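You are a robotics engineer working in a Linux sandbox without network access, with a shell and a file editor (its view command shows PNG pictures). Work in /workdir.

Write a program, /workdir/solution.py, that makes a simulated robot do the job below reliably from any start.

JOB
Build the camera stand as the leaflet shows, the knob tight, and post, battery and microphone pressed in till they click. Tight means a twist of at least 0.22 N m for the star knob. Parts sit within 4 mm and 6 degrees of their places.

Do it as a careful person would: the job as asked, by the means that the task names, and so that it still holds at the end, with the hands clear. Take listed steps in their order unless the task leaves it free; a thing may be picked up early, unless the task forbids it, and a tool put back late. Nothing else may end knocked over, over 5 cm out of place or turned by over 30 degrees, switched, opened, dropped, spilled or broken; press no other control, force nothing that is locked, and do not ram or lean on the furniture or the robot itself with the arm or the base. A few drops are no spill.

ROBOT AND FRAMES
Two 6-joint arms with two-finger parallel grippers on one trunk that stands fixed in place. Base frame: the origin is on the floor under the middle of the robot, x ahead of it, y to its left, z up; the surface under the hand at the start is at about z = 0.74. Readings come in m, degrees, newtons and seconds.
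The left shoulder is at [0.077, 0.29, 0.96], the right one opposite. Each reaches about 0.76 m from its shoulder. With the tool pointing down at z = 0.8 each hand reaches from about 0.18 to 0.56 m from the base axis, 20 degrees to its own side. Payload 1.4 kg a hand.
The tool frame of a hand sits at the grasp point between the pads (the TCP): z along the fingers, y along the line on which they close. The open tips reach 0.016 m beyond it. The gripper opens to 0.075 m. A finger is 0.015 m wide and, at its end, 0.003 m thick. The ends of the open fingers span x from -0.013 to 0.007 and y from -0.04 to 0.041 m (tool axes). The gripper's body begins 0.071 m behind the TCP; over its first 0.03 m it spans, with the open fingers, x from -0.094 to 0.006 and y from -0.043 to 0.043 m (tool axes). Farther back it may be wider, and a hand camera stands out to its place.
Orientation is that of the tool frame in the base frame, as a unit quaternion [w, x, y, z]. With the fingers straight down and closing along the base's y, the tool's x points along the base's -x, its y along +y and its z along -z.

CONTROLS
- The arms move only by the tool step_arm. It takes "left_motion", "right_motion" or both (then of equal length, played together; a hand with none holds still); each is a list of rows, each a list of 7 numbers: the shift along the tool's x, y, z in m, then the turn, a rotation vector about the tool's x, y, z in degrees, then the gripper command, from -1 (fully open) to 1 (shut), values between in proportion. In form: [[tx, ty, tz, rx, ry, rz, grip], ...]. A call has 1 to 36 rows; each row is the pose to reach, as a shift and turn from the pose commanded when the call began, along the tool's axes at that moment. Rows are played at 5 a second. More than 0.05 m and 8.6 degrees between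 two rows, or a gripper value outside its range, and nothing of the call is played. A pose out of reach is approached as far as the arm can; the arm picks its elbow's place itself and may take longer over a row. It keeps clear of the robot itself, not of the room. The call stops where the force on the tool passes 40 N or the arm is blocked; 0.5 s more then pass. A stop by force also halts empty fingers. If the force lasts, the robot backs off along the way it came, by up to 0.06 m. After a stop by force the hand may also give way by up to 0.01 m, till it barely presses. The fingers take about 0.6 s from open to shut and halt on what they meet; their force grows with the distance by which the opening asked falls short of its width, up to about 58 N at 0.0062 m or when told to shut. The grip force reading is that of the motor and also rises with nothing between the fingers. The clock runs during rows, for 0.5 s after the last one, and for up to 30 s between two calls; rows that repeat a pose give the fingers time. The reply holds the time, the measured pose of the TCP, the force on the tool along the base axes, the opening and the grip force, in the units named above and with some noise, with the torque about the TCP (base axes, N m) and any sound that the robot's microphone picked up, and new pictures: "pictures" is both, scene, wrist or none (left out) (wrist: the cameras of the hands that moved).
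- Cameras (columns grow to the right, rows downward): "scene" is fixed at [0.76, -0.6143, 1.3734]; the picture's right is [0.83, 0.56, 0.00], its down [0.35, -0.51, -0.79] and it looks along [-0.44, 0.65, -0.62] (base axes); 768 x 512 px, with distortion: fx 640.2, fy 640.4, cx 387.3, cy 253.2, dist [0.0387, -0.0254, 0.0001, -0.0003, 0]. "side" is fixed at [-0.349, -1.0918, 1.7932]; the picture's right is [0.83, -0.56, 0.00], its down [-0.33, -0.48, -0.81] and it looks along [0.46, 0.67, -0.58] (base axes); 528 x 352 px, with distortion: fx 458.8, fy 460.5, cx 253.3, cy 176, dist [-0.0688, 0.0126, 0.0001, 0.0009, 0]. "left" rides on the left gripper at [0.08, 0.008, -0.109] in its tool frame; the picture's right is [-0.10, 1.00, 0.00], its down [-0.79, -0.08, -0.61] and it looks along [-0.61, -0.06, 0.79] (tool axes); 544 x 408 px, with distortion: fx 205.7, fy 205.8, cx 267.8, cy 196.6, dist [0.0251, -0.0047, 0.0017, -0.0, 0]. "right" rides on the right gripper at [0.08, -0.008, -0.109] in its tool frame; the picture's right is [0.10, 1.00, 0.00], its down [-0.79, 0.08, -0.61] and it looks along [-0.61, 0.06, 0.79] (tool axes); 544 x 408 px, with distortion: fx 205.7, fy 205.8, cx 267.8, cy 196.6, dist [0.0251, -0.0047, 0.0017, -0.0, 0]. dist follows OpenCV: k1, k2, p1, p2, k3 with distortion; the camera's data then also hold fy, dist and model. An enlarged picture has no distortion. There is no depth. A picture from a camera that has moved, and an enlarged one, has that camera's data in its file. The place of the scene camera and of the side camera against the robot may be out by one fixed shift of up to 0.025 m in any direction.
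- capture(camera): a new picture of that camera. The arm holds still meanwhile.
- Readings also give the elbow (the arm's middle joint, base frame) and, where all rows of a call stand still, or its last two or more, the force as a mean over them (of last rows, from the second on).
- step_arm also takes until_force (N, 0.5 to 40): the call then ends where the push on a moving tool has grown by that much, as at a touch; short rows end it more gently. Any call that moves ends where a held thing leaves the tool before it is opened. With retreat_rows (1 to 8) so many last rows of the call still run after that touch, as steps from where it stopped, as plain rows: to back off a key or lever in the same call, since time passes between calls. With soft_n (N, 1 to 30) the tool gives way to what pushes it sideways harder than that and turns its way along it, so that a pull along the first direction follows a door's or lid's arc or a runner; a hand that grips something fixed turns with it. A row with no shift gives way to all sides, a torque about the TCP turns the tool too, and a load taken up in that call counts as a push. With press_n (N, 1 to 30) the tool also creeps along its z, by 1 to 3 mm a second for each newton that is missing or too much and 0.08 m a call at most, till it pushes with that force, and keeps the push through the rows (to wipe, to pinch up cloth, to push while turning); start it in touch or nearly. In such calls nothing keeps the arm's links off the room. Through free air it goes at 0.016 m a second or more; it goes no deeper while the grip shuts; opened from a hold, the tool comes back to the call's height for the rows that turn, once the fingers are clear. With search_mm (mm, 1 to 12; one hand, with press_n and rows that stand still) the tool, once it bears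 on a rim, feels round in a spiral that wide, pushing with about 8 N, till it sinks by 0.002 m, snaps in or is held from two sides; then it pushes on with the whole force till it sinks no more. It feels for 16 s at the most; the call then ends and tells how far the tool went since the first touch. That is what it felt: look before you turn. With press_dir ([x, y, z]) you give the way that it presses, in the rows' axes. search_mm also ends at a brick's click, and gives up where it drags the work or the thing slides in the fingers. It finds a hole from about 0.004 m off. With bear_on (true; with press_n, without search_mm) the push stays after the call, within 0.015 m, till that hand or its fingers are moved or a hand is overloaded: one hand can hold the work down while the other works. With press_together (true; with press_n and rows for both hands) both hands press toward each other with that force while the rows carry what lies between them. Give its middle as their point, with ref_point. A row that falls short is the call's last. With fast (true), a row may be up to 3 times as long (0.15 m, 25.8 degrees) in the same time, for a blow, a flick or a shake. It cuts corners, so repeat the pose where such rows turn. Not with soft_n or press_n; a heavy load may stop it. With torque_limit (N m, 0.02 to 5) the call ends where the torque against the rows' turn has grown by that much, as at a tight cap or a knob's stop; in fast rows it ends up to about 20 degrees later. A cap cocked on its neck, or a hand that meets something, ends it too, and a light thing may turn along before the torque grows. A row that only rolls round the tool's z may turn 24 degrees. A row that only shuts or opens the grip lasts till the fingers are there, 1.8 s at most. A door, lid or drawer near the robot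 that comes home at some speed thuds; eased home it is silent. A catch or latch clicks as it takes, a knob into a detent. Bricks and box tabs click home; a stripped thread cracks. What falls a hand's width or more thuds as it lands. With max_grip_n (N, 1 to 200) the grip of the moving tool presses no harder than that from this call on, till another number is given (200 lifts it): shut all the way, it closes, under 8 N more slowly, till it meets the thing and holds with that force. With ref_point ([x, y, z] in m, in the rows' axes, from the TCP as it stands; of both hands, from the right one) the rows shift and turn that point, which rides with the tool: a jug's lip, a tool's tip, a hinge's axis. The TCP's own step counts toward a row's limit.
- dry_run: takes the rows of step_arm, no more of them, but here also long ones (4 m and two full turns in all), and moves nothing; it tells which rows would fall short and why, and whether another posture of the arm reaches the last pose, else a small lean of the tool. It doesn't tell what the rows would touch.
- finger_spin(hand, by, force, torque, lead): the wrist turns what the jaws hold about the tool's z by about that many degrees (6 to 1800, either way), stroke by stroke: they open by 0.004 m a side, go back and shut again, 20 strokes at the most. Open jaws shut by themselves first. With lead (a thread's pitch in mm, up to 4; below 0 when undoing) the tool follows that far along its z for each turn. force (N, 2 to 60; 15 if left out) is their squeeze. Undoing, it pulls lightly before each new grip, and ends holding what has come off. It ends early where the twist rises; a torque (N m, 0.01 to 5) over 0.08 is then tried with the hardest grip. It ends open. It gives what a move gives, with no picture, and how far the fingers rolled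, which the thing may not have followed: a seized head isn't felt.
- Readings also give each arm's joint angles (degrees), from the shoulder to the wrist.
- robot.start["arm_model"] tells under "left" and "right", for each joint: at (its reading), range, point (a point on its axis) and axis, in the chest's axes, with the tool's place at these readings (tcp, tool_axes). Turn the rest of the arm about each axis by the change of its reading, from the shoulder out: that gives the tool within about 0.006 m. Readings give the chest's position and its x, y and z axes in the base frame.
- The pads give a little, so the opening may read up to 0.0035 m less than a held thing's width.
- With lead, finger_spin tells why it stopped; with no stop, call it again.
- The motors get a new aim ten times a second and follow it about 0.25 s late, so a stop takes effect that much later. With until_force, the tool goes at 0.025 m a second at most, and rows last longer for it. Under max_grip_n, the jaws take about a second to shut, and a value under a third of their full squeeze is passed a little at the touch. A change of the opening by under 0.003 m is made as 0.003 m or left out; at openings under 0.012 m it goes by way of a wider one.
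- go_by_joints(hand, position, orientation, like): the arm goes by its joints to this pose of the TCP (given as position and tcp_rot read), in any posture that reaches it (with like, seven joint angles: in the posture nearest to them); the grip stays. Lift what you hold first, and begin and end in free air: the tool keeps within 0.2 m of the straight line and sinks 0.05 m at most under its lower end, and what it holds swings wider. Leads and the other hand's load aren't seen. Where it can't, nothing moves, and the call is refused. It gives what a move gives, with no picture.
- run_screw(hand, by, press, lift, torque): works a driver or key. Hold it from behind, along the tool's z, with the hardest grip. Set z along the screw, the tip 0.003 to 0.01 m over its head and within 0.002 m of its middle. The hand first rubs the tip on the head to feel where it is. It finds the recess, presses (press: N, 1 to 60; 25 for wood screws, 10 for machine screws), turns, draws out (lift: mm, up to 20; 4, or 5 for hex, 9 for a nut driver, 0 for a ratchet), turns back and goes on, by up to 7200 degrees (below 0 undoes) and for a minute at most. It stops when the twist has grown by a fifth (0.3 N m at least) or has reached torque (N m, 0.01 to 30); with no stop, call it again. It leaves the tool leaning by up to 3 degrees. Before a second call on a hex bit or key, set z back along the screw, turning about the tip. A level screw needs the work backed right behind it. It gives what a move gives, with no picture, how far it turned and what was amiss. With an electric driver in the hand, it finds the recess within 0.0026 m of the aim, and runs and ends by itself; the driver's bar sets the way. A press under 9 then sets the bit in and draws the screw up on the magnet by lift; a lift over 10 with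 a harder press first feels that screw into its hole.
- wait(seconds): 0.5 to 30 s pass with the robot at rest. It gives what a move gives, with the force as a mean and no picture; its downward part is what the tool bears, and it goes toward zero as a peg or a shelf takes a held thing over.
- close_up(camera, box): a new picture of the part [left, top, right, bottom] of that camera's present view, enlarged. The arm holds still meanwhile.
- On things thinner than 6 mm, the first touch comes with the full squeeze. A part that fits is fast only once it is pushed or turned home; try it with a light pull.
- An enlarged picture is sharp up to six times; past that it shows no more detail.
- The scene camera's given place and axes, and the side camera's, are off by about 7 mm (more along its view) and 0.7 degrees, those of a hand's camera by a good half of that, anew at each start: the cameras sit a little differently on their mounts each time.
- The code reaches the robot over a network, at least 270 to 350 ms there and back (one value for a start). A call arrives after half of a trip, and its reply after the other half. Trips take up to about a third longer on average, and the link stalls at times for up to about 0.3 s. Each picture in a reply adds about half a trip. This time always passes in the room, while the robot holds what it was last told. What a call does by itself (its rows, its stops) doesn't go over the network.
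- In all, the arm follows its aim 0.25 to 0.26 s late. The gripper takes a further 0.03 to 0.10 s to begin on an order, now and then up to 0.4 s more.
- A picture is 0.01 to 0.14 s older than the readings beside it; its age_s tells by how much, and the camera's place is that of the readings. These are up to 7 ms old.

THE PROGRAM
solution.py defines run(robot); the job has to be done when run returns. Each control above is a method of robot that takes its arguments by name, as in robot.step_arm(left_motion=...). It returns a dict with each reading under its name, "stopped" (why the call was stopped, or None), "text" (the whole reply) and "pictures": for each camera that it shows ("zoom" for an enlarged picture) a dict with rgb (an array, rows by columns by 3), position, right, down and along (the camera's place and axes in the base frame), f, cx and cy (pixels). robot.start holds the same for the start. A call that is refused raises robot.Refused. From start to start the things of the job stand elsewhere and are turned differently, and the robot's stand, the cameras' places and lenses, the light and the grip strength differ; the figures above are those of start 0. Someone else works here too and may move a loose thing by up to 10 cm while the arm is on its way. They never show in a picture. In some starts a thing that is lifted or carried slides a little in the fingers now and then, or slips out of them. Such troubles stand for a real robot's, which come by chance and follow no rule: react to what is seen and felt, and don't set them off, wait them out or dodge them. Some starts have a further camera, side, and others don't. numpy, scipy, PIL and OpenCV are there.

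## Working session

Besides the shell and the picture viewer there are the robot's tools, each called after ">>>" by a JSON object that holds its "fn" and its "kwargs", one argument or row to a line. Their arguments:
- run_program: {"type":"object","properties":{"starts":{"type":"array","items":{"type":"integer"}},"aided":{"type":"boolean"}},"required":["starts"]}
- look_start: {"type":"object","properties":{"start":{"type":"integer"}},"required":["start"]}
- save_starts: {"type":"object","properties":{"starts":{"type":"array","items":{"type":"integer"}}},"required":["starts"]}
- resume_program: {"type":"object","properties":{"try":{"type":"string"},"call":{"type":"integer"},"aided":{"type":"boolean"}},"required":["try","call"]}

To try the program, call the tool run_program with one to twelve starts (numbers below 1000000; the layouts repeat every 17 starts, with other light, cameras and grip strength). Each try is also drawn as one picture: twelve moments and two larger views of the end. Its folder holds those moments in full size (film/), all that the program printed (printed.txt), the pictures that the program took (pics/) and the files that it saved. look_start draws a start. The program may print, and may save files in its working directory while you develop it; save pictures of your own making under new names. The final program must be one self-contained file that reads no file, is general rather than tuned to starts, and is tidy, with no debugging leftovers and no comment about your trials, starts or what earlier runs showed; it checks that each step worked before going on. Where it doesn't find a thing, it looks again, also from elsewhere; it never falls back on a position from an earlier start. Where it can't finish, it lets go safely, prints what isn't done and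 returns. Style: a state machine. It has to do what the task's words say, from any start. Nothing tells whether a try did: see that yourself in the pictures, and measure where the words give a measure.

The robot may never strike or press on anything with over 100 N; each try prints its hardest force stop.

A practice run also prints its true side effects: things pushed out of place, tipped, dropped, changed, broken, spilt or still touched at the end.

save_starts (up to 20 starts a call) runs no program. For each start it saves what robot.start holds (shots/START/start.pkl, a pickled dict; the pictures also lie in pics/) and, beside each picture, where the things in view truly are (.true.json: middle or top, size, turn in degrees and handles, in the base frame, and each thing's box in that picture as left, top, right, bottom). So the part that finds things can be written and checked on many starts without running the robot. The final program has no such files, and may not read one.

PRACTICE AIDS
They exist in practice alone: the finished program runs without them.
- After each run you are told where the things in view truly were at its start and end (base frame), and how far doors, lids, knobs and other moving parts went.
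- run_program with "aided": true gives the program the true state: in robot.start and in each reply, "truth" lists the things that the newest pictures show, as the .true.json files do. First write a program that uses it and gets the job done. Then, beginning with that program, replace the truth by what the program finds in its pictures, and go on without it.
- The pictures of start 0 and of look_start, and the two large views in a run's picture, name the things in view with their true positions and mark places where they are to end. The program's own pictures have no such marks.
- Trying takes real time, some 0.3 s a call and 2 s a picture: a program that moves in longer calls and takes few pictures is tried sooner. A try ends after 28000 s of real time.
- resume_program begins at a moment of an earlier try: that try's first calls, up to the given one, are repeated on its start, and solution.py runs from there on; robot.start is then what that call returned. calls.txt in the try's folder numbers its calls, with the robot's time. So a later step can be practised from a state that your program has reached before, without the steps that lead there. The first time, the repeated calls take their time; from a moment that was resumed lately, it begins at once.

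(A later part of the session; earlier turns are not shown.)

>>> {"fn": "resume_program", "kwargs": {
  "try": "030_start117",
  "call": 426
}}

```text
start 117: the program ran to its end; ended at 1281 s after 124 calls; force stops 0; side effects: none; picture: runs/035_start117/film.png
truly, at the start (base frame, m): stand plate middle [0.48, -0.025, 0.76], turned -90.0 degrees; ring lamp middle [0.658, -0.015, 0.75], turned -65.0 degrees; square spacer middle [0.553, 0.122, 0.754], turned 7.0 degrees; camera arm middle [0.339, 0.032, 0.75], turned -99.0 degrees; video camera middle [0.525, -0.199, 0.78], turned 101.0 degrees; square post middle [0.601, 0.253, 0.838], turned -60.0 degrees; star knob middle [0.39, 0.26, 0.753], turned 93.0 degrees; camera battery middle [0.393, -0.218, 0.75], turned 152.0 degrees; microphone middle [0.688, 0.197, 0.75], turned 16.0 degrees; post block middle [0.572, 0.237, 0.757], turned -60.0 degrees; swap box lid flap middle [0.49, -0.348, 0.741], turned to 0.0 degrees (shut 90.0, open 0.0); swap box left lid wing middle [0.374, -0.451, 0.741], turned to 0.0 degrees (shut 90.0, open 0.0); swap box lid middle [0.49, -0.454, 0.741], turned to 0.0 degrees (shut 90.0, open 0.0)
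truly, at the end (base frame, m): stand plate middle [0.48, -0.025, 0.76], turned -90.0 degrees; ring lamp middle [0.48, -0.02, 0.862], turned -90.0 degrees; square spacer middle [0.48, 0.05, 0.886], turned 90.0 degrees; camera arm middle [0.48, -0.013, 0.91], turned -91.0 degrees; video camera middle [0.479, -0.06, 0.922], turned -90.0 degrees; square post middle [0.48, 0.05, 0.842], turned -90.0 degrees; star knob middle [0.48, 0.05, 0.933], turned -38.0 degrees; camera battery middle [0.479, -0.06, 0.966], turned 90.0 degrees; microphone middle [0.688, 0.197, 0.75], turned 16.0 degrees; swap box lid flap middle [0.49, -0.348, 0.741], turned to 0.0 degrees (shut 90.0, open 0.0); post block middle [0.572, 0.237, 0.757], turned -60.0 degrees; stand leaflet middle [0.861, -0.073, 0.873], turned -90.0 degrees
truly, parts that move: swap box lid flap turns from 90 (shut) to 0 (open) degrees: 0 at the start, 0 to 0 on the way, 0 at the end; swap box left lid wing turns from 90 (shut) to 0 (open) degrees: 0 at the start, 0 to 0 on the way, 0 at the end; swap box lid turns from 90 (shut) to 0 (open) degrees: 0 at the start, 0 to 0 on the way, 0 at the end; swap box right lid wing turns from 90 (shut) to 0 (open) degrees: 0 at the start, 0 to 0 on the way, 0 at the end; swap box left back ear turns from 90 (shut) to 0 (open) degrees: 0 at the start, 0 to 0 on the way, 0 at the end; swap box back wall turns from 90 (shut) to 0 (open) degrees: -0 at the start, -0 to -0 on the way, -0 at the end; swap box right back ear turns from 90 (shut) to 0 (open) degrees: 0 at the start, 0 to 0 on the way, 0 at the end
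```

```bash
cd /workdir; grep -v -E "fit |mv " $(ls -d runs/*_start117 | tail -1)/log.txt | cut -c1-170 | head -80
```

```text
0 == exp_resume battery call 386
977 == carry battery call 390
977   carry True k=5 [ 416. -295.  775.] lamp 6 table 17 [ 341. -159.  771.] table 14 plate 43
977 plan battery 0 False ('right', 11.32, 0.032, [-4.0, -1.0, 3.0], 'skew', 0, 'tilt', 37, [0.34, -0.16])
977 route right 1.0 60 3 True 
1015 == set_down battery call 394
1027 == next_step battery call 402
1027 == look_ahead battery call 403
1027 == choose battery call 403
1027   carry True k=4 [ 340. -151.  777.] table 14 plate 43 [394. 184. 779.] table 14 plate 47
1027 plan battery 0 False ('right', 7.82, 0.032, [4.0, -0.0, -3.0], 'skew', 0, 'tilt', 39, [0.39, 0.19])
1027 == approach battery call 403
1037 route right 1.0 60 1 False 
1048 pick miss [0.59 0.08 0.21] [ 0.04  0.09 -0.05]
1048 == grasp battery call 412
1050 grasped 0.0311 0.032
1052 == carry battery call 414
1052   carry True k=4 [ 339. -155.  777.] table 14 plate 46 [395. 185. 778.] table 14 plate 46
1052 plan battery 0 False ('right', 7.1, 0.032, [3.0, 0.0, -1.0], 'skew', 0, 'tilt', 39, [0.39, 0.19])
1052 route right 1.0 60 3 True 
1066 !! MISHAP stopped in row 18 (right hand): the held thing left the tool; the commanded pose is now the measured one
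1066 == recover battery call 419
1068 == retrieve battery call 420
1071 guesses scene battery 0.0 [(0.13, [302.0, -19.0]), (0.13, [287.0, 119.0]), (0.12, [275.0, 122.0]), (0.12, [302.0, 9.0])]
1071 guesses scene battery 0.012 [(0.29, [482.0, -28.0]), (0.23, [496.0, -34.0]), (0.21, [491.0, -45.0]), (0.19, [498.0, -29.0])]
1071 verdicts battery 0.71 [False, False, False] up [0.93 0.35 0.1 ]
1071 route right 1.0 60 1 False 
1086 guesses scene battery 0.0 [(0.13, [450.0, -150.0]), (0.13, [302.0, -3.0]), (0.13, [302.0, -27.0]), (0.12, [275.0, 122.0])]
1086 guesses scene battery 0.012 [(0.3, [488.0, -37.0]), (0.29, [482.0, -28.0]), (0.22, [491.0, -48.0]), (0.21, [498.0, -32.0])]
1086 verdicts battery 0.68 [False, False, False] up [0.93 0.35 0.09]
1086 guesses left battery 0.0 [(0.16, [411.0, 73.0]), (0.16, [408.0, 78.0]), (0.16, [403.0, -16.0]), (0.15, [403.0, -40.0])]
1086 guesses left battery 0.012 [(0.33, [468.0, -47.0]), (0.33, [505.0, -40.0]), (0.33, [493.0, -14.0]), (0.29, [507.0, -47.0])]
1086 verdicts battery 0.77 [True] up [-0.02  0.01  1.  ]
1086 == next_step battery call 439
1086 == look_ahead battery call 441
1086 == choose battery call 441
1086   shifted battery battery
1086 mark battery 1 1.04 0.63 right 0.63
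1086 mark battery 1 1.02 1.21 left 0.58
1086 plan battery 0 False None
1086 improvised battery 1
1086   carry True k=8 [447. -38. 791.] arm 5 camera 10 [420. 220. 799.] table 14 block 44
1086 plan battery 0 False ('left', 11.39, 0.032, [24.0, 0.0, 25.0], 'skew', 10, 'tilt', 48, [0.44, 0.24])
1086 == approach battery call 444
1141 route left 1.0 60 2 False 
1159 pick miss [-0.65  0.03 -0.45] [ 0.03 -0.02  0.22]
1159 == grasp battery call 454
1162 grasped 0.0309 0.032
1164 == carry battery call 456
1164   carry True k=8 [446. -38. 791.] arm 6 camera 11 [420. 220. 800.] table 14 block 44
1164 plan battery 0 False ('left', 6.86, 0.032, [25.0, -0.0, 24.0], 'skew', 0, 'tilt', 48, [0.44, 0.24])
1164 route left 1.0 60 4 True 
1192 == set_down battery call 467
1192   shifted battery battery
1204 == next_step battery call 475
1204 == look_ahead battery call 476
1204 == choose battery call 476
1204   carry True k=9 [423. 219. 779.] table 14 block 41 [475. -63. 996.] camera 9 plate 50
1204 plan battery 0 False ('right', 3.35, 0.032, [4.0, -0.0, 25.0], 'skew', 0, 'tilt', 52, None)
1204 route left 1.0 60 1 False 
1212 == approach battery call 477
1213 route right 1.0 60 2 False 
1228 pick miss [-0.29 -1.34  1.1 ] [-0.01  0.07  0.07]
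1228 == grasp battery call 486
1230 grasped 0.0313 0.032
1232 == carry battery call 488
1232   carry True k=10 [426. 220. 783.] table 18 block 39 [475. -63. 995.] camera 9 plate 50
1232 plan battery 0 False ('right', 2.2, 0.032, [4.0, -0.0, 23.0], 'skew', 0, 'tilt', 53, None)
1232 route right 1.0 60 3 True 
1246 == align battery call 493
1246 misplaced [ 2.98  0.92 16.56] [-0.56  0.26 -0.27] sigma [0.18 0.2  0.34] [True, True] [True, True]
1252   shifted battery battery
1252 misplaced [ 0.69  0.98 13.44] [ 0.4   1.03 -0.05] sigma [0.14 0.15 0.27] [True, True, True, None] [True, None, False, None]
1252 == insert battery call 499
1259 sunk [-0.24 -0.77  6.2 ] [-2.4  0.2 -0.9]
1267 wiggled [ 0.27 -0.84  3.61] [-2.3 -0.7  1.3]
1267   shifted battery battery
1267   shifted camera plate
1267 misplaced [-0.01 -0.21  2.89] [-0.47 -0.42  0.41] sigma [0.11 0.13 0.14] [True, True, True] [True, None, True]
1267 == press battery call 504
```

```bash
cd /workdir/dev; cp -r src src_bak9; python3 build.py final; python3 lint.py; awk 'length>120' ../solution.py | wc -l; python3 build.py dev True False
```

```text
2935 lines
attrs never read set()
undefined set()
0
3054 lines
```

>>> {"fn": "run_program", "kwargs": {
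  "starts": [119,120,121,122,123,124,125,126,127,128,129,130]
}}

```text
start 119: the program ran to its end; ended at 958 s after 433 calls; force stops 0; side effects: none; picture: runs/036_start119/film.png
truly, at the start (base frame, m): stand plate middle [0.41, -0.084, 0.76], turned -85.0 degrees; ring lamp middle [0.597, -0.044, 0.75], turned -113.0 degrees; square spacer middle [0.385, 0.208, 0.754], turned 133.0 degrees; camera arm middle [0.279, 0.049, 0.75], turned 87.0 degrees; video camera middle [0.366, -0.29, 0.78], turned 11.0 degrees; square post middle [0.539, 0.217, 0.838], turned -59.0 degrees; star knob middle [0.438, 0.076, 0.753], turned -103.0 degrees; camera battery middle [0.591, -0.193, 0.75], turned 155.0 degrees; microphone middle [0.255, 0.173, 0.75], turned -16.0 degrees; post block middle [0.511, 0.2, 0.757], turned -59.0 degrees; swap box lid flap middle [0.44, -0.398, 0.741], turned to 0.0 degrees (shut 90.0, open 0.0)
truly, at the end (base frame, m): stand plate middle [0.41, -0.084, 0.76], turned -85.0 degrees; ring lamp middle [0.41, -0.08, 0.862], turned -85.0 degrees; square spacer middle [0.405, -0.01, 0.886], turned 95.0 degrees; camera arm middle [0.409, -0.073, 0.91], turned -86.0 degrees; video camera middle [0.412, -0.119, 0.922], turned -85.0 degrees; square post middle [0.404, -0.01, 0.842], turned -175.0 degrees; star knob middle [0.404, -0.01, 0.933], turned 152.0 degrees; camera battery middle [0.412, -0.119, 0.966], turned 95.0 degrees; microphone middle [0.467, -0.158, 0.802], turned -81.0 degrees; post block middle [0.511, 0.2, 0.757], turned -59.0 degrees; swap box lid flap middle [0.44, -0.398, 0.741], turned to 0.0 degrees (shut 90.0, open 0.0); swap box left lid wing middle [0.324, -0.501, 0.741], turned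 to 0.0 degrees (shut 90.0, open 0.0); swap box lid middle [0.44, -0.504, 0.741], turned to 0.0 degrees (shut 90.0, open 0.0)
truly, parts that move: swap box lid flap turns from 90 (shut) to 0 (open) degrees: 0 at the start, 0 to 0 on the way, 0 at the end; swap box left lid wing turns from 90 (shut) to 0 (open) degrees: 0 at the start, 0 to 0 on the way, 0 at the end; swap box lid turns from 90 (shut) to 0 (open) degrees: 0 at the start, 0 to 0 on the way, 0 at the end; swap box right lid wing turns from 90 (shut) to 0 (open) degrees: 0 at the start, 0 to 0 on the way, 0 at the end; swap box left back ear turns from 90 (shut) to 0 (open) degrees: 0 at the start, 0 to 0 on the way, 0 at the end; swap box back wall turns from 90 (shut) to 0 (open) degrees: -0 at the start, -0 to -0 on the way, -0 at the end; swap box right back ear turns from 90 (shut) to 0 (open) degrees: 0 at the start, 0 to 0 on the way, 0 at the end

start 120: the program ran to its end; ended at 1144 s after 525 calls; force stops 0; side effects: none; picture: runs/036_start120/film.png
truly, at the start (base frame, m): stand plate middle [0.439, 0.068, 0.76], turned -89.0 degrees; ring lamp middle [0.581, 0.158, 0.75], turned 93.0 degrees; square spacer middle [0.287, 0.274, 0.754], turned 108.0 degrees; camera arm middle [0.291, 0.051, 0.75], turned 82.0 degrees; video camera middle [0.587, -0.118, 0.78], turned -48.0 degrees; square post middle [0.581, 0.353, 0.838], turned -86.0 degrees; star knob middle [0.392, 0.23, 0.753], turned -75.0 degrees; camera battery middle [0.374, -0.082, 0.75], turned 89.0 degrees; microphone middle [0.388, 0.329, 0.75], turned 81.0 degrees; swap box lid flap middle [0.44, -0.248, 0.741], turned to 0.0 degrees (shut 90.0, open 0.0); post block middle [0.548,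 0.351, 0.757], turned -86.0 degrees; swap box left lid wing middle [0.324, -0.351, 0.741], turned to 0.0 degrees (shut 90.0, open 0.0); swap box lid middle [0.44, -0.354, 0.741], turned to 0.0 degrees (shut 90.0, open 0.0)
truly, at the end (base frame, m): stand plate middle [0.439, 0.068, 0.76], turned -89.0 degrees; ring lamp middle [0.439, 0.073, 0.862], turned -89.0 degrees; square spacer middle [0.438, 0.143, 0.886], turned -179.0 degrees; camera arm middle [0.439, 0.079, 0.91], turned -89.0 degrees; video camera middle [0.439, 0.033, 0.922], turned -89.0 degrees; square post middle [0.438, 0.143, 0.842], turned -89.0 degrees; star knob middle [0.438, 0.143, 0.933], turned 86.0 degrees; camera battery middle [0.439, 0.033, 0.966], turned 91.0 degrees; microphone middle [0.489, -0.01, 0.802], turned -180.0 degrees; swap box left lid wing middle [0.324, -0.351, 0.741], turned to 0.0 degrees (shut 90.0, open 0.0); swap box lid flap middle [0.44, -0.248, 0.741], turned to 0.0 degrees (shut 90.0, open 0.0); swap box lid middle [0.44, -0.354, 0.741], turned to 0.0 degrees (shut 90.0, open 0.0); swap box left back ear middle [0.314, -0.466, 0.741], turned to 0.0 degrees (shut 90.0, open 0.0); swap box back wall middle [0.44, -0.465, 0.741], turned to -0.0 degrees (shut 90.0, open 0.0); post block middle [0.548, 0.351, 0.757], turned -86.0 degrees; swap box right lid wing middle [0.556, -0.351, 0.741], turned to 0.0 degrees (shut 90.0, open 0.0)
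truly, parts that move: swap box lid flap turns from 90 (shut) to 0 (open) degrees: 0 at the start, 0 to 0 on the way, 0 at the end; swap box left lid wing turns from 90 (shut) to 0 (open) degrees: 0 at the start, 0 to 0 on the way, 0 at the end; swap box lid turns from 90 (shut) to 0 (open) degrees: 0 at the start, 0 to 0 on the way, 0 at the end; swap box left back ear turns from 90 (shut) to 0 (open) degrees: 0 at the start, 0 to 0 on the way, 0 at the end; swap box back wall turns from 90 (shut) to 0 (open) degrees: -0 at the start, -0 to -0 on the way, -0 at the end; swap box right lid wing turns from 90 (shut) to 0 (open) degrees: 0 at the start, 0 to 0 on the way, 0 at the end; swap box left side turns from 90 (shut) to 0 (open) degrees: 0 at the start, 0 to 0 on the way, 0 at the end; swap box right back ear turns from 90 (shut) to 0 (open) degrees: 0 at the start, 0 to 0 on the way, 0 at the end

start 121: the program ran to its end; ended at 977 s after 439 calls; force stops 0; side effects: none; picture: runs/036_start121/film.png
truly, at the start (base frame, m): stand plate middle [0.473, -0.063, 0.76], turned 87.0 degrees; ring lamp middle [0.635, -0.047, 0.75], turned 78.0 degrees; square spacer middle [0.436, 0.076, 0.754], turned -164.0 degrees; camera arm middle [0.337, -0.071, 0.75], turned -81.0 degrees; video camera middle [0.456, -0.254, 0.78], turned -174.0 degrees; square post middle [0.508, 0.164, 0.838], turned -96.0 degrees; star knob middle [0.72, 0.242, 0.753], turned 37.0 degrees; camera battery middle [0.333, 0.07, 0.75], turned -144.0 degrees; microphone middle [0.672, 0.137, 0.75], turned 176.0 degrees; post block middle [0.476, 0.167, 0.757], turned -96.0 degrees; swap box lid flap middle [0.49, -0.348, 0.741], turned to 0.0 degrees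 (shut 90.0, open 0.0); swap box left lid wing middle [0.374, -0.451, 0.741], turned to 0.0 degrees (shut 90.0, open 0.0); swap box lid middle [0.49, -0.454, 0.741], turned to 0.0 degrees (shut 90.0, open 0.0)
truly, at the end (base frame, m): stand plate middle [0.473, -0.063, 0.76], turned 87.0 degrees; ring lamp middle [0.472, -0.068, 0.862], turned 87.0 degrees; square spacer middle [0.468, -0.138, 0.886], turned 177.0 degrees; camera arm middle [0.472, -0.074, 0.91], turned 87.0 degrees; video camera middle [0.474, -0.028, 0.922], turned 87.0 degrees; square post middle [0.468, -0.138, 0.842], turned 177.0 degrees; star knob middle [0.468, -0.138, 0.933], turned -100.0 degrees; camera battery middle [0.474, -0.028, 0.966], turned -93.0 degrees; microphone middle [0.427, 0.018, 0.802], turned 157.0 degrees; post block middle [0.474, 0.167, 0.757], turned -96.0 degrees; swap box left lid wing middle [0.374, -0.451, 0.741], turned to 0.0 degrees (shut 90.0, open 0.0); swap box lid flap middle [0.49, -0.348, 0.741], turned to 0.0 degrees (shut 90.0, open 0.0); swap box lid middle [0.49, -0.454, 0.741], turned to 0.0 degrees (shut 90.0, open 0.0); swap box left back ear middle [0.364, -0.566, 0.741], turned to 0.0 degrees (shut 90.0, open 0.0)
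truly, parts that move: swap box lid flap turns from 90 (shut) to 0 (open) degrees: 0 at the start, 0 to 0 on the way, 0 at the end; swap box left lid wing turns from 90 (shut) to 0 (open) degrees: 0 at the start, 0 to 0 on the way, 0 at the end; swap box lid turns from 90 (shut) to 0 (open) degrees: 0 at the start, 0 to 0 on the way, 0 at the end; swap box left back ear turns from 90 (shut) to 0 (open) degrees: 0 at the start, 0 to 0 on the way, 0 at the end; swap box right lid wing turns from 90 (shut) to 0 (open) degrees: 0 at the start, 0 to 0 on the way, 0 at the end; swap box back wall turns from 90 (shut) to 0 (open) degrees: -0 at the start, -0 to -0 on the way, -0 at the end; swap box right back ear turns from 90 (shut) to 0 (open) degrees: 0 at the start, 0 to 0 on the way, 0 at the end

start 122: the program ran to its end; ended at 919 s after 396 calls; force stops 0; side effects: none; picture: runs/036_start122/film.png
truly, at the start (base frame, m): stand plate middle [0.466, -0.078, 0.76], turned -89.0 degrees; ring lamp middle [0.649, -0.223, 0.75], turned -105.0 degrees; square spacer middle [0.506, 0.31, 0.754], turned -74.0 degrees; camera arm middle [0.326, -0.105, 0.75], turned -89.0 degrees; video camera middle [0.43, -0.336, 0.78], turned -89.0 degrees; square post middle [0.601, 0.118, 0.838], turned -83.0 degrees; star knob middle [0.529, 0.218, 0.753], turned 156.0 degrees; camera battery middle [0.605, 0.008, 0.75], turned -4.0 degrees; microphone middle [0.304, 0.176, 0.75], turned 156.0 degrees; post block middle [0.569, 0.114, 0.757], turned -83.0 degrees; swap box lid flap middle [0.49, -0.398, 0.741], turned to 0.0 degrees (shut 90.0, open 0.0); swap box left lid wing middle [0.374, -0.501, 0.741], turned to 0.0 degrees (shut 90.0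, open 0.0)
truly, at the end (base frame, m): stand plate middle [0.466, -0.078, 0.76], turned -89.0 degrees; ring lamp middle [0.465, -0.073, 0.862], turned -90.0 degrees; square spacer middle [0.465, -0.003, 0.886], turned -90.0 degrees; camera arm middle [0.465, -0.066, 0.91], turned -90.0 degrees; video camera middle [0.465, -0.112, 0.922], turned -90.0 degrees; square post middle [0.465, -0.003, 0.842], turned -90.0 degrees; star knob middle [0.465, -0.003, 0.933], turned 21.0 degrees; camera battery middle [0.465, -0.112, 0.966], turned -90.0 degrees; microphone middle [0.517, -0.155, 0.802], turned -80.0 degrees; swap box lid flap middle [0.49, -0.398, 0.741], turned to 0.0 degrees (shut 90.0, open 0.0); swap box left lid wing middle [0.374, -0.501, 0.741], turned to 0.0 degrees (shut 90.0, open 0.0); post block middle [0.568, 0.114, 0.757], turned -83.0 degrees; swap box lid middle [0.49, -0.504, 0.741], turned to 0.0 degrees (shut 90.0, open 0.0)
truly, parts that move: swap box lid flap turns from 90 (shut) to 0 (open) degrees: 0 at the start, 0 to 0 on the way, 0 at the end; swap box left lid wing turns from 90 (shut) to 0 (open) degrees: 0 at the start, 0 to 0 on the way, 0 at the end; swap box lid turns from 90 (shut) to 0 (open) degrees: 0 at the start, 0 to 0 on the way, 0 at the end; swap box right lid wing turns from 90 (shut) to 0 (open) degrees: 0 at the start, 0 to 0 on the way, 0 at the end; swap box left back ear turns from 90 (shut) to 0 (open) degrees: 0 at the start, 0 to 0 on the way, 0 at the end; swap box back wall turns from 90 (shut) to 0 (open) degrees: -0 at the start, -0 to -0 on the way, -0 at the end; swap box right back ear turns from 90 (shut) to 0 (open) degrees: 0 at the start, 0 to 0 on the way, 0 at the end

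start 123: the program ran to its end; ended at 1121 s after 521 calls; force stops 0; side effects: none; picture: runs/036_start123/film.png
truly, at the start (base frame, m): stand plate middle [0.402, -0.168, 0.76], turned 77.0 degrees; ring lamp middle [0.592, -0.033, 0.75], turned -76.0 degrees; square spacer middle [0.465, 0.12, 0.754], turned -59.0 degrees; camera arm middle [0.373, 0.301, 0.75], turned 15.0 degrees; video camera middle [0.561, -0.214, 0.78], turned -92.0 degrees; square post middle [0.556, 0.211, 0.838], turned -90.0 degrees; star knob middle [0.56, 0.137, 0.753], turned 65.0 degrees; camera battery middle [0.31, 0.033, 0.75], turned -74.0 degrees; microphone middle [0.563, 0.279, 0.75], turned 130.0 degrees; post block middle [0.523, 0.211, 0.757], turned -90.0 degrees; swap box lid flap middle [0.44, -0.348, 0.741], turned to 0.0 degrees (shut 90.0, open 0.0); swap box left lid wing middle [0.324, -0.451, 0.741], turned to 0.0 degrees (shut 90.0, open 0.0); swap box lid middle [0.44, -0.454, 0.741], turned to 0.0 degrees (shut 90.0, open 0.0)
truly, at the end (base frame, m): stand plate middle [0.402, -0.168, 0.76], turned 77.0 degrees; ring lamp middle [0.401, -0.173, 0.862], turned 77.0 degrees; square spacer middle [0.385, -0.241, 0.886], turned -103.0 degrees; camera arm middle [0.399, -0.18, 0.91], turned 77.0 degrees; video camera middle [0.41, -0.134, 0.922], turned 77.0 degrees; square post middle [0.385, -0.242, 0.842], turned 167.0 degrees; star knob middle [0.386, -0.241, 0.933], turned -108.0 degrees; camera battery middle [0.41, -0.134, 0.966], turned -103.0 degrees; microphone middle [0.371, -0.081, 0.802], turned 97.0 degrees; swap box lid flap middle [0.44, -0.348, 0.741], turned to 0.0 degrees (shut 90.0, open 0.0); swap box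 left lid wing middle [0.324, -0.451, 0.741], turned to 0.0 degrees (shut 90.0, open 0.0); post block middle [0.522, 0.211, 0.757], turned -90.0 degrees; swap box lid middle [0.44, -0.454, 0.741], turned to 0.0 degrees (shut 90.0, open 0.0); swap box left back ear middle [0.314, -0.566, 0.741], turned to 0.0 degrees (shut 90.0, open 0.0); swap box right lid wing middle [0.556, -0.451, 0.741], turned to 0.0 degrees (shut 90.0, open 0.0); swap box back wall middle [0.44, -0.565, 0.741], turned to -0.0 degrees (shut 90.0, open 0.0)
truly, parts that move: swap box lid flap turns from 90 (shut) to 0 (open) degrees: 0 at the start, 0 to 0 on the way, 0 at the end; swap box left lid wing turns from 90 (shut) to 0 (open) degrees: 0 at the start, 0 to 0 on the way, 0 at the end; swap box lid turns from 90 (shut) to 0 (open) degrees: 0 at the start, 0 to 0 on the way, 0 at the end; swap box left back ear turns from 90 (shut) to 0 (open) degrees: 0 at the start, 0 to 0 on the way, 0 at the end; swap box right lid wing turns from 90 (shut) to 0 (open) degrees: 0 at the start, 0 to 0 on the way, 0 at the end; swap box back wall turns from 90 (shut) to 0 (open) degrees: -0 at the start, -0 to -0 on the way, -0 at the end; swap box right back ear turns from 90 (shut) to 0 (open) degrees: 0 at the start, 0 to 0 on the way, 0 at the end

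start 124: the program ran to its end; ended at 1281 s after 615 calls; force stops 0; side effects: none; picture: runs/036_start124/film.png
truly, at the start (base frame, m): stand plate middle [0.482, 0.038, 0.76], turned -95.0 degrees; ring lamp middle [0.636, 0.009, 0.75], turned -95.0 degrees; square spacer middle [0.678, 0.173, 0.754], turned 165.0 degrees; camera arm middle [0.334, 0.051, 0.75], turned 110.0 degrees; video camera middle [0.558, -0.199, 0.78], turned 152.0 degrees; square post middle [0.592, 0.191, 0.838], turned -88.0 degrees; star knob middle [0.426, 0.184, 0.753], turned 169.0 degrees; camera battery middle [0.437, -0.156, 0.75], turned 126.0 degrees; microphone middle [0.548, 0.235, 0.75], turned 72.0 degrees; swap box left lid wing middle [0.374, -0.401, 0.741], turned to 0.0 degrees (shut 90.0, open 0.0); swap box left back ear middle [0.364, -0.516, 0.741], turned to 0.0 degrees (shut 90.0, open 0.0); post block middle [0.56, 0.19, 0.757], turned -88.0 degrees; swap box lid middle [0.49, -0.404, 0.741], turned to 0.0 degrees (shut 90.0, open 0.0); swap box left side middle [0.364, -0.632, 0.741], turned to 0.0 degrees (shut 90.0, open 0.0); swap box back wall middle [0.49, -0.515, 0.741], turned to -0.0 degrees (shut 90.0, open 0.0); swap box lid flap middle [0.49, -0.298, 0.741], turned to 0.0 degrees (shut 90.0, open 0.0)
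truly, at the end (base frame, m): stand plate middle [0.482, 0.038, 0.76], turned -95.0 degrees; ring lamp middle [0.483, 0.042, 0.862], turned -95.0 degrees; square spacer middle [0.49, 0.112, 0.886], turned 175.0 degrees; camera arm middle [0.483, 0.049, 0.91], turned -96.0 degrees; video camera middle [0.479, 0.003, 0.922], turned -94.0 degrees; square post middle [0.489, 0.112, 0.842], turned -95.0 degrees; star knob middle [0.489, 0.112, 0.933], turned 80.0 degrees; camera battery middle [0.479, 0.003, 0.966], turned -94.0 degrees; microphone middle [0.525, -0.045, 0.802], turned -72.0 degrees; swap box left lid wing middle [0.374, -0.401, 0.741], turned to 0.0 degrees (shut 90.0, open 0.0); swap box lid flap middle [0.49, -0.298, 0.741], turned to 0.0 degrees (shut 90.0, open 0.0); swap box lid middle [0.49, -0.404, 0.741], turned to 0.0 degrees (shut 90.0, open 0.0); post block middle [0.559, 0.19, 0.757], turned -88.0 degrees; swap box left back ear middle [0.364, -0.516, 0.741], turned to 0.0 degrees (shut 90.0, open 0.0); swap box back wall middle [0.49, -0.515, 0.741], turned to -0.0 degrees (shut 90.0, open 0.0)
truly, parts that move: swap box left lid wing turns from 90 (shut) to 0 (open) degrees: 0 at the start, 0 to 0 on the way, 0 at the end; swap box left back ear turns from 90 (shut) to 0 (open) degrees: 0 at the start, 0 to 0 on the way, 0 at the end; swap box lid turns from 90 (shut) to 0 (open) degrees: 0 at the start, 0 to 0 on the way, 0 at the end; swap box left side turns from 90 (shut) to 0 (open) degrees: 0 at the start, 0 to 0 on the way, 0 at the end; swap box back wall turns from 90 (shut) to 0 (open) degrees: -0 at the start, -0 to -0 on the way, -0 at the end; swap box lid flap turns from 90 (shut) to 0 (open) degrees: 0 at the start, 0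 to 0 on the way, 0 at the end; swap box right lid wing turns from 90 (shut) to 0 (open) degrees: 0 at the start, 0 to 0 on the way, 0 at the end; swap box right back ear turns from 90 (shut) to 0 (open) degrees: 0 at the start, 0 to 0 on the way, 0 at the end

start 125: the program ran to its end; ended at 928 s after 420 calls; force stops 0; side effects: none; picture: runs/036_start125/film.png
truly, at the start (base frame, m): stand plate middle [0.386, 0.012, 0.76], turned -85.0 degrees; ring lamp middle [0.548, 0.002, 0.75], turned -83.0 degrees; square spacer middle [0.249, 0.205, 0.754], turned -58.0 degrees; camera arm middle [0.247, -0.092, 0.75], turned -80.0 degrees; video camera middle [0.408, -0.192, 0.78], turned -119.0 degrees; square post middle [0.53, 0.218, 0.838], turned -91.0 degrees; star knob middle [0.58, 0.32, 0.753], turned 129.0 degrees; camera battery middle [0.515, -0.151, 0.75], turned -57.0 degrees; microphone middle [0.501, 0.161, 0.75], turned 50.0 degrees; post block middle [0.497, 0.218, 0.757], turned -91.0 degrees; swap box lid flap middle [0.39, -0.348, 0.741], turned to 0.0 degrees (shut 90.0, open 0.0)
truly, at the end (base frame, m): stand plate middle [0.386, 0.012, 0.76], turned -85.0 degrees; ring lamp middle [0.385, 0.016, 0.862], turned -86.0 degrees; square spacer middle [0.38, 0.086, 0.886], turned -86.0 degrees; camera arm middle [0.385, 0.023, 0.91], turned -86.0 degrees; video camera middle [0.388, -0.023, 0.922], turned -86.0 degrees; square post middle [0.38, 0.086, 0.842], turned -86.0 degrees; star knob middle [0.38, 0.086, 0.933], turned -31.0 degrees; camera battery middle [0.388, -0.024, 0.966], turned -87.0 degrees; microphone middle [0.443, -0.062, 0.802], turned 73.0 degrees; swap box lid flap middle [0.39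, -0.348, 0.741], turned to 0.0 degrees (shut 90.0, open 0.0); swap box left lid wing middle [0.274, -0.451, 0.741], turned to 0.0 degrees (shut 90.0, open 0.0); post block middle [0.497, 0.219, 0.757], turned -91.0 degrees; swap box lid middle [0.39, -0.454, 0.741], turned to 0.0 degrees (shut 90.0, open 0.0); swap box right lid wing middle [0.506, -0.451, 0.741], turned to 0.0 degrees (shut 90.0, open 0.0); swap box left back ear middle [0.264, -0.566, 0.741], turned to 0.0 degrees (shut 90.0, open 0.0); swap box back wall middle [0.39, -0.565, 0.741], turned to -0.0 degrees (shut 90.0, open 0.0)
truly, parts that move: swap box lid flap turns from 90 (shut) to 0 (open) degrees: 0 at the start, 0 to 0 on the way, 0 at the end; swap box left lid wing turns from 90 (shut) to 0 (open) degrees: 0 at the start, 0 to 0 on the way, 0 at the end; swap box lid turns from 90 (shut) to 0 (open) degrees: 0 at the start, 0 to 0 on the way, 0 at the end; swap box right lid wing turns from 90 (shut) to 0 (open) degrees: 0 at the start, 0 to 0 on the way, 0 at the end; swap box left back ear turns from 90 (shut) to 0 (open) degrees: 0 at the start, 0 to 0 on the way, 0 at the end; swap box back wall turns from 90 (shut) to 0 (open) degrees: -0 at the start, -0 to -0 on the way, -0 at the end

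start 126: the program ran to its end; ended at 1119 s after 487 calls; force stops 0; side effects: none; picture: runs/036_start126/film.png
truly, at the start (base frame, m): stand plate middle [0.4, -0.036, 0.76], turned 91.0 degrees; ring lamp middle [0.628, -0.124, 0.75], turned 98.0 degrees; square spacer middle [0.534, 0.292, 0.754], turned 143.0 degrees; camera arm middle [0.361, 0.193, 0.75], turned 114.0 degrees; video camera middle [0.552, -0.285, 0.78], turned -163.0 degrees; square post middle [0.547, 0.166, 0.838], turned -93.0 degrees; star knob middle [0.541, 0.033, 0.753], turned 121.0 degrees; camera battery middle [0.351, -0.24, 0.75], turned -169.0 degrees; microphone middle [0.535, -0.101, 0.75], turned 63.0 degrees; swap box left lid wing middle [0.374, -0.501, 0.741], turned to 0.0 degrees (shut 90.0, open 0.0); swap box left back ear middle [0.364, -0.616, 0.741], turned to 0.0 degrees (shut 90.0, open 0.0); post block middle [0.514, 0.168, 0.757], turned -93.0 degrees; swap box lid middle [0.49, -0.504, 0.741], turned to 0.0 degrees (shut 90.0, open 0.0); swap box lid flap middle [0.49, -0.398, 0.741], turned to 0.0 degrees (shut 90.0, open 0.0); swap box back wall middle [0.49, -0.615, 0.741], turned to -0.0 degrees (shut 90.0, open 0.0); swap box left side middle [0.364, -0.732, 0.741], turned to 0.0 degrees (shut 90.0, open 0.0)
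truly, at the end (base frame, m): stand plate middle [0.4, -0.036, 0.76], turned 91.0 degrees; ring lamp middle [0.4, -0.041, 0.862], turned 91.0 degrees; square spacer middle [0.402, -0.111, 0.886], turned 1.0 degrees; camera arm middle [0.4, -0.047, 0.91], turned 91.0 degrees; video camera middle [0.4, -0.001, 0.922], turned 92.0 degrees; square post middle [0.402, -0.111, 0.842], turned -179.0 degrees; star knob middle [0.402, -0.111, 0.933], turned 29.0 degrees; camera battery middle [0.4, -0.001, 0.966], turned -88.0 degrees; microphone middle [0.348, 0.041, 0.802], turned 141.0 degrees; post block middle [0.514, 0.168, 0.757], turned -93.0 degrees; swap box lid flap middle [0.49, -0.398, 0.741], turned to 0.0 degrees (shut 90.0, open 0.0); swap box left lid wing middle [0.374, -0.501, 0.741], turned to 0.0 degrees (shut 90.0, open 0.0); swap box lid middle [0.49, -0.504, 0.741], turned to 0.0 degrees (shut 90.0, open 0.0)
truly, parts that move: swap box left lid wing turns from 90 (shut) to 0 (open) degrees: 0 at the start, 0 to 0 on the way, 0 at the end; swap box left back ear turns from 90 (shut) to 0 (open) degrees: 0 at the start, 0 to 0 on the way, 0 at the end; swap box lid turns from 90 (shut) to 0 (open) degrees: 0 at the start, 0 to 0 on the way, 0 at the end; swap box lid flap turns from 90 (shut) to 0 (open) degrees: 0 at the start, 0 to 0 on the way, 0 at the end; swap box back wall turns from 90 (shut) to 0 (open) degrees: -0 at the start, -0 to -0 on the way, -0 at the end; swap box left side turns from 90 (shut) to 0 (open) degrees: 0 at the start, 0 to 0 on the way, 0 at the end; swap box right lid wing turns from 90 (shut) to 0 (open) degrees: 0 at the start, 0 to 0 on the way, 0 at the end; swap box right back ear turns from 90 (shut) to 0 (open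) degrees: 0 at the start, 0 to 0 on the way, 0 at the end

start 127: the program ran to its end; ended at 1125 s after 499 calls; force stops 0; side effects: none; picture: runs/036_start127/film.png
truly, at the start (base frame, m): stand plate middle [0.484, -0.058, 0.76], turned -96.0 degrees; ring lamp middle [0.649, -0.116, 0.75], turned -97.0 degrees; square spacer middle [0.653, 0.065, 0.754], turned 127.0 degrees; camera arm middle [0.345, 0.01, 0.75], turned -85.0 degrees; video camera middle [0.415, -0.328, 0.78], turned 7.0 degrees; square post middle [0.612, 0.153, 0.838], turned -76.0 degrees; star knob middle [0.334, 0.239, 0.753], turned -6.0 degrees; camera battery middle [0.346, -0.15, 0.75], turned -16.0 degrees; microphone middle [0.51, 0.178, 0.75], turned 59.0 degrees; post block middle [0.58, 0.145, 0.757], turned -76.0 degrees; swap box lid flap middle [0.49, -0.398, 0.741], turned to 0.0 degrees (shut 90.0, open 0.0)
truly, at the end (base frame, m): stand plate middle [0.484, -0.058, 0.76], turned -96.0 degrees; ring lamp middle [0.484, -0.053, 0.862], turned -96.0 degrees; square spacer middle [0.492, 0.016, 0.886], turned 174.0 degrees; camera arm middle [0.485, -0.047, 0.91], turned -96.0 degrees; video camera middle [0.479, -0.093, 0.922], turned -96.0 degrees; square post middle [0.492, 0.017, 0.842], turned -96.0 degrees; star knob middle [0.492, 0.016, 0.933], turned -111.0 degrees; camera battery middle [0.479, -0.093, 0.966], turned -96.0 degrees; microphone middle [0.525, -0.141, 0.802], turned -56.0 degrees; swap box lid flap middle [0.49, -0.398, 0.741], turned to 0.0 degrees (shut 90.0, open 0.0); swap box left lid wing middle [0.374, -0.501, 0.741], turned to 0.0 degrees (shut 90.0, open 0.0); post block middle [0.576, 0.146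, 0.757], turned -76.0 degrees; swap box lid middle [0.49, -0.504, 0.741], turned to 0.0 degrees (shut 90.0, open 0.0)
truly, parts that move: swap box lid flap turns from 90 (shut) to 0 (open) degrees: 0 at the start, 0 to 0 on the way, 0 at the end; swap box left lid wing turns from 90 (shut) to 0 (open) degrees: 0 at the start, 0 to 0 on the way, 0 at the end; swap box lid turns from 90 (shut) to 0 (open) degrees: 0 at the start, 0 to 0 on the way, 0 at the end; swap box right lid wing turns from 90 (shut) to 0 (open) degrees: 0 at the start, 0 to 0 on the way, 0 at the end; swap box right back ear turns from 90 (shut) to 0 (open) degrees: 0 at the start, 0 to 0 on the way, 0 at the end; swap box back wall turns from 90 (shut) to 0 (open) degrees: -0 at the start, -0 to -0 on the way, -0 at the end; swap box left back ear turns from 90 (shut) to 0 (open) degrees: 0 at the start, 0 to 0 on the way, 0 at the end

start 128: the program ran to its end; ended at 1108 s after 489 calls; force stops 0; side effects: none; picture: runs/036_start128/film.png
truly, at the start (base frame, m): stand plate middle [0.48, 0.025, 0.76], turned -90.0 degrees; ring lamp middle [0.641, 0.094, 0.75], turned -94.0 degrees; square spacer middle [0.539, 0.183, 0.754], turned 177.0 degrees; camera arm middle [0.339, 0.015, 0.75], turned 75.0 degrees; video camera middle [0.332, -0.135, 0.78], turned -71.0 degrees; square post middle [0.626, 0.302, 0.838], turned -68.0 degrees; star knob middle [0.32, 0.145, 0.753], turned -179.0 degrees; camera battery middle [0.38, -0.239, 0.75], turned 87.0 degrees; microphone middle [0.615, 0.252, 0.75], turned 89.0 degrees; post block middle [0.596, 0.29, 0.757], turned -68.0 degrees; swap box lid flap middle [0.49, -0.298, 0.741], turned to 0.0 degrees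 (shut 90.0, open 0.0); swap box left lid wing middle [0.374, -0.401, 0.741], turned to 0.0 degrees (shut 90.0, open 0.0)
truly, at the end (base frame, m): stand plate middle [0.48, 0.025, 0.76], turned -90.0 degrees; ring lamp middle [0.48, 0.03, 0.862], turned -90.0 degrees; square spacer middle [0.48, 0.1, 0.886], turned 180.0 degrees; camera arm middle [0.48, 0.037, 0.91], turned -90.0 degrees; video camera middle [0.479, -0.01, 0.922], turned -90.0 degrees; square post middle [0.48, 0.1, 0.842], turned -90.0 degrees; star knob middle [0.48, 0.1, 0.933], turned 24.0 degrees; camera battery middle [0.479, -0.01, 0.966], turned 90.0 degrees; microphone middle [0.53, -0.053, 0.802], turned -81.0 degrees; swap box left lid wing middle [0.374, -0.401, 0.741], turned to 0.0 degrees (shut 90.0, open 0.0); swap box lid flap middle [0.49, -0.298, 0.741], turned to 0.0 degrees (shut 90.0, open 0.0); swap box lid middle [0.49, -0.404, 0.741], turned to 0.0 degrees (shut 90.0, open 0.0); swap box left back ear middle [0.364, -0.516, 0.741], turned to 0.0 degrees (shut 90.0, open 0.0); post block middle [0.596, 0.289, 0.757], turned -68.0 degrees; swap box back wall middle [0.49, -0.515, 0.741], turned to -0.0 degrees (shut 90.0, open 0.0)
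truly, parts that move: swap box lid flap turns from 90 (shut) to 0 (open) degrees: 0 at the start, 0 to 0 on the way, 0 at the end; swap box left lid wing turns from 90 (shut) to 0 (open) degrees: 0 at the start, 0 to 0 on the way, 0 at the end; swap box lid turns from 90 (shut) to 0 (open) degrees: 0 at the start, 0 to 0 on the way, 0 at the end; swap box left back ear turns from 90 (shut) to 0 (open) degrees: 0 at the start, 0 to 0 on the way, 0 at the end; swap box back wall turns from 90 (shut) to 0 (open) degrees: -0 at the start, -0 to -0 on the way, -0 at the end; swap box right lid wing turns from 90 (shut) to 0 (open) degrees: 0 at the start, 0 to 0 on the way, 0 at the end; swap box right back ear turns from 90 (shut) to 0 (open) degrees: 0 at the start, 0 to 0 on the way, 0 at the end

start 129: the program ran to its end; ended at 535 s after 282 calls; force stops 1, the hardest at 48 N; side effects: none; picture: runs/036_start129/film.png
truly, at the start (base frame, m): stand plate middle [0.384, -0.107, 0.76], turned -84.0 degrees; ring lamp middle [0.534, -0.083, 0.75], turned -88.0 degrees; square spacer middle [0.414, 0.186, 0.754], turned 139.0 degrees; camera arm middle [0.247, -0.094, 0.75], turned -98.0 degrees; video camera middle [0.469, -0.307, 0.78], turned 96.0 degrees; square post middle [0.475, 0.094, 0.838], turned -79.0 degrees; star knob middle [0.235, 0.254, 0.753], turned 136.0 degrees; camera battery middle [0.33, -0.313, 0.75], turned 138.0 degrees; microphone middle [0.253, 0.058, 0.75], turned 122.0 degrees; post block middle [0.443, 0.088, 0.757], turned -79.0 degrees; swap box lid flap middle [0.39, -0.398, 0.741], turned to 0.0 degrees (shut 90.0, open 0.0); stand leaflet middle [0.716, -0.076, 0.873], turned -95.0 degrees
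truly, at the end (base frame, m): stand plate middle [0.384, -0.108, 0.76], turned -84.0 degrees; ring lamp middle [0.534, -0.083, 0.75], turned -88.0 degrees; square spacer middle [0.414, 0.186, 0.754], turned 139.0 degrees; camera arm middle [0.247, -0.094, 0.75], turned -98.0 degrees; video camera middle [0.469, -0.307, 0.78], turned 96.0 degrees; square post middle [0.319, 0.207, 0.752], turned -46.0 degrees; star knob middle [0.235, 0.254, 0.753], turned 136.0 degrees; camera battery middle [0.33, -0.313, 0.75], turned 138.0 degrees; microphone middle [0.253, 0.058, 0.75], turned 122.0 degrees; swap box lid flap middle [0.39, -0.398, 0.741], turned to 0.0 degrees (shut 90.0, open 0.0); post block middle [0.443, 0.088, 0.757], turned -79.0 degrees; swap box left lid wing middle [0.274, -0.501, 0.741], turned to 0.0 degrees (shut 90.0, open 0.0); swap box lid middle [0.39, -0.504, 0.741], turned to 0.0 degrees (shut 90.0, open 0.0); swap box right lid wing middle [0.506, -0.501, 0.741], turned to 0.0 degrees (shut 90.0, open 0.0)
truly, parts that move: swap box lid flap turns from 90 (shut) to 0 (open) degrees: 0 at the start, 0 to 0 on the way, 0 at the end; swap box left lid wing turns from 90 (shut) to 0 (open) degrees: 0 at the start, 0 to 0 on the way, 0 at the end; swap box lid turns from 90 (shut) to 0 (open) degrees: 0 at the start, 0 to 0 on the way, 0 at the end; swap box right lid wing turns from 90 (shut) to 0 (open) degrees: 0 at the start, 0 to 0 on the way, 0 at the end
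Not done: the post is not mounted, the lamp is not mounted, the spacer is not mounted, the arm is not mounted, the knob is not mounted, the camera is not mounted, the battery is not mounted, the microphone is not mounted, the knob is not tight

start 130: the program ran to its end; ended at 1109 s after 521 calls; force stops 0; side effects: none; picture: runs/036_start130/film.png
truly, at the start (base frame, m): stand plate middle [0.469, -0.15, 0.76], turned 95.0 degrees; ring lamp middle [0.622, -0.069, 0.75], turned -84.0 degrees; square spacer middle [0.437, 0.265, 0.754], turned 50.0 degrees; camera arm middle [0.328, -0.011, 0.75], turned 75.0 degrees; video camera middle [0.56, -0.309, 0.78], turned -46.0 degrees; square post middle [0.507, 0.107, 0.838], turned -62.0 degrees; star knob middle [0.514, 0.271, 0.753], turned -90.0 degrees; camera battery middle [0.332, -0.274, 0.75], turned 81.0 degrees; microphone middle [0.54, 0.067, 0.75], turned 125.0 degrees; swap box left lid wing middle [0.374, -0.501, 0.741], turned to 0.0 degrees (shut 90.0, open 0.0); post block middle [0.478, 0.092, 0.757], turned -62.0 degrees; swap box left back ear middle [0.364, -0.616, 0.741], turned to 0.0 degrees (shut 90.0, open 0.0); swap box lid middle [0.49, -0.504, 0.741], turned to 0.0 degrees (shut 90.0, open 0.0); swap box lid flap middle [0.49, -0.398, 0.741], turned to 0.0 degrees (shut 90.0, open 0.0); swap box back wall middle [0.49, -0.615, 0.741], turned to -0.0 degrees (shut 90.0, open 0.0); swap box left side middle [0.364, -0.732, 0.741], turned to 0.0 degrees (shut 90.0, open 0.0)
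truly, at the end (base frame, m): stand plate middle [0.469, -0.15, 0.76], turned 95.0 degrees; ring lamp middle [0.469, -0.155, 0.862], turned 95.0 degrees; square spacer middle [0.475, -0.225, 0.886], turned 5.0 degrees; camera arm middle [0.47, -0.161, 0.91], turned 94.0 degrees; video camera middle [0.467, -0.115, 0.922], turned 94.0 degrees; square post middle [0.475, -0.225, 0.842], turned -85.0 degrees; star knob middle [0.475, -0.225, 0.933], turned 150.0 degrees; camera battery middle [0.467, -0.115, 0.966], turned 94.0 degrees; microphone middle [0.412, -0.077, 0.802], turned 115.0 degrees; post block middle [0.477, 0.091, 0.757], turned -62.0 degrees; swap box lid flap middle [0.49, -0.398, 0.741], turned to 0.0 degrees (shut 90.0, open 0.0); swap box left lid wing middle [0.374, -0.501, 0.741], turned to 0.0 degrees (shut 90.0, open 0.0); swap box lid middle [0.49, -0.504, 0.741], turned to 0.0 degrees (shut 90.0, open 0.0)
truly, parts that move: swap box left lid wing turns from 90 (shut) to 0 (open) degrees: 0 at the start, 0 to 0 on the way, 0 at the end; swap box left back ear turns from 90 (shut) to 0 (open) degrees: 0 at the start, 0 to 0 on the way, 0 at the end; swap box lid turns from 90 (shut) to 0 (open) degrees: 0 at the start, 0 to 0 on the way, 0 at the end; swap box lid flap turns from 90 (shut) to 0 (open) degrees: 0 at the start, 0 to 0 on the way, 0 at the end; swap box back wall turns from 90 (shut) to 0 (open) degrees: -0 at the start, -0 to -0 on the way, -0 at the end; swap box left side turns from 90 (shut) to 0 (open) degrees: 0 at the start, 0 to 0 on the way, 0 at the end; swap box right lid wing turns from 90 (shut) to 0 (open) degrees: 0 at the start, 0 to 0 on the way, 0 at the end; swap box right back ear turns from 90 (shut) to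 0 (open) degrees: 0 at the start, 0 to 0 on the way, 0 at the end
```

```bash
cd /workdir; for d in runs/036_start*; do echo "$d snaps $(grep -c 'push.*heard' $d/log.txt) twist $(grep turned $d/log.txt | tail -1 | cut -d'[' -f2 | cut -d']' -f1) $(cat $d/printed.txt | head -2)"; grep -E "!!|gone|improvised" $d/log.txt | cut -c1-110; done
```

```text
runs/036_start119 snaps 3 twist 0.08 0.45 0.59 
336 !! MISHAP the knob is not where it was
runs/036_start120 snaps 3 twist 0.38 0.12 0.62 
974 !! MISHAP stopped in row 9 (right hand): the held thing left the tool; the commanded pose is now the measu
1028 !! MISHAP stopped in row 6 (right hand): the held thing left the tool; the commanded pose is now the meas
1061 !! MISHAP the microphone cannot be taken as planned
runs/036_start121 snaps 3 twist 0.27 0.33 0.65 
runs/036_start122 snaps 3 twist  0.18 -0.1   0.64 
runs/036_start123 snaps 3 twist -0.21 -0.51  0.6  
889 !! MISHAP the camera has slid in the fingers
runs/036_start124 snaps 3 twist 0.15 0.07 0.61 
894 !! MISHAP the battery did not click
1018 improvised microphone 0
1018 !! MISHAP no way to take the microphone
1096 !! MISHAP the microphone cannot be taken as planned
1102 improvised microphone 0
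1102 !! MISHAP no way to take the microphone
runs/036_start125 snaps 3 twist 0.38 0.31 0.59 
runs/036_start126 snaps 3 twist  0.2  -0.58  0.63 
214 !! MISHAP the spacer cannot be taken as planned
380 !! MISHAP the knob is not where it was
runs/036_start127 snaps 3 twist 0.1  0.18 0.61 
86 !! MISHAP the post is not over its seat
runs/036_start128 snaps 3 twist 0.04 0.03 0.62 
43 improvised microphone 3
284 !! MISHAP the spacer is not where it was
runs/036_start129 snaps 0 twist  Not done: the post is not mounted, the lamp is not mounted, the spacer is not mounted, the arm is not mounted, the knob is not mounted, the camera is not mounted, the battery is not mounted, the microphone is not mounted, the knob is not tight
77 !! MISHAP the post is not over its seat
85 !! MISHAP the post is not over its seat
153 !! MISHAP the post is not over its seat
160 !! MISHAP the post is not over its seat
168 !! MISHAP the post is not over its seat
354 !! MISHAP stopped in row 19 (left hand): the arm was blocked (forearm on something outside); the commanded
378 !! MISHAP stopped in row 9 (left hand): the arm was blocked; the commanded pose is now the measured one
399 !! MISHAP stopped in row 3 (left hand): the force on the tool passed its limit at 48 N (the readings are f
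436 !! MISHAP the hand does not get to the post
472 !! MISHAP stopped in row 5 (left hand): the held thing left the tool; the commanded pose is now the measur
runs/036_start130 snaps 3 twist 0.19 0.78 0.63 
804 !! MISHAP the fingers did not close on the camera as planned
```

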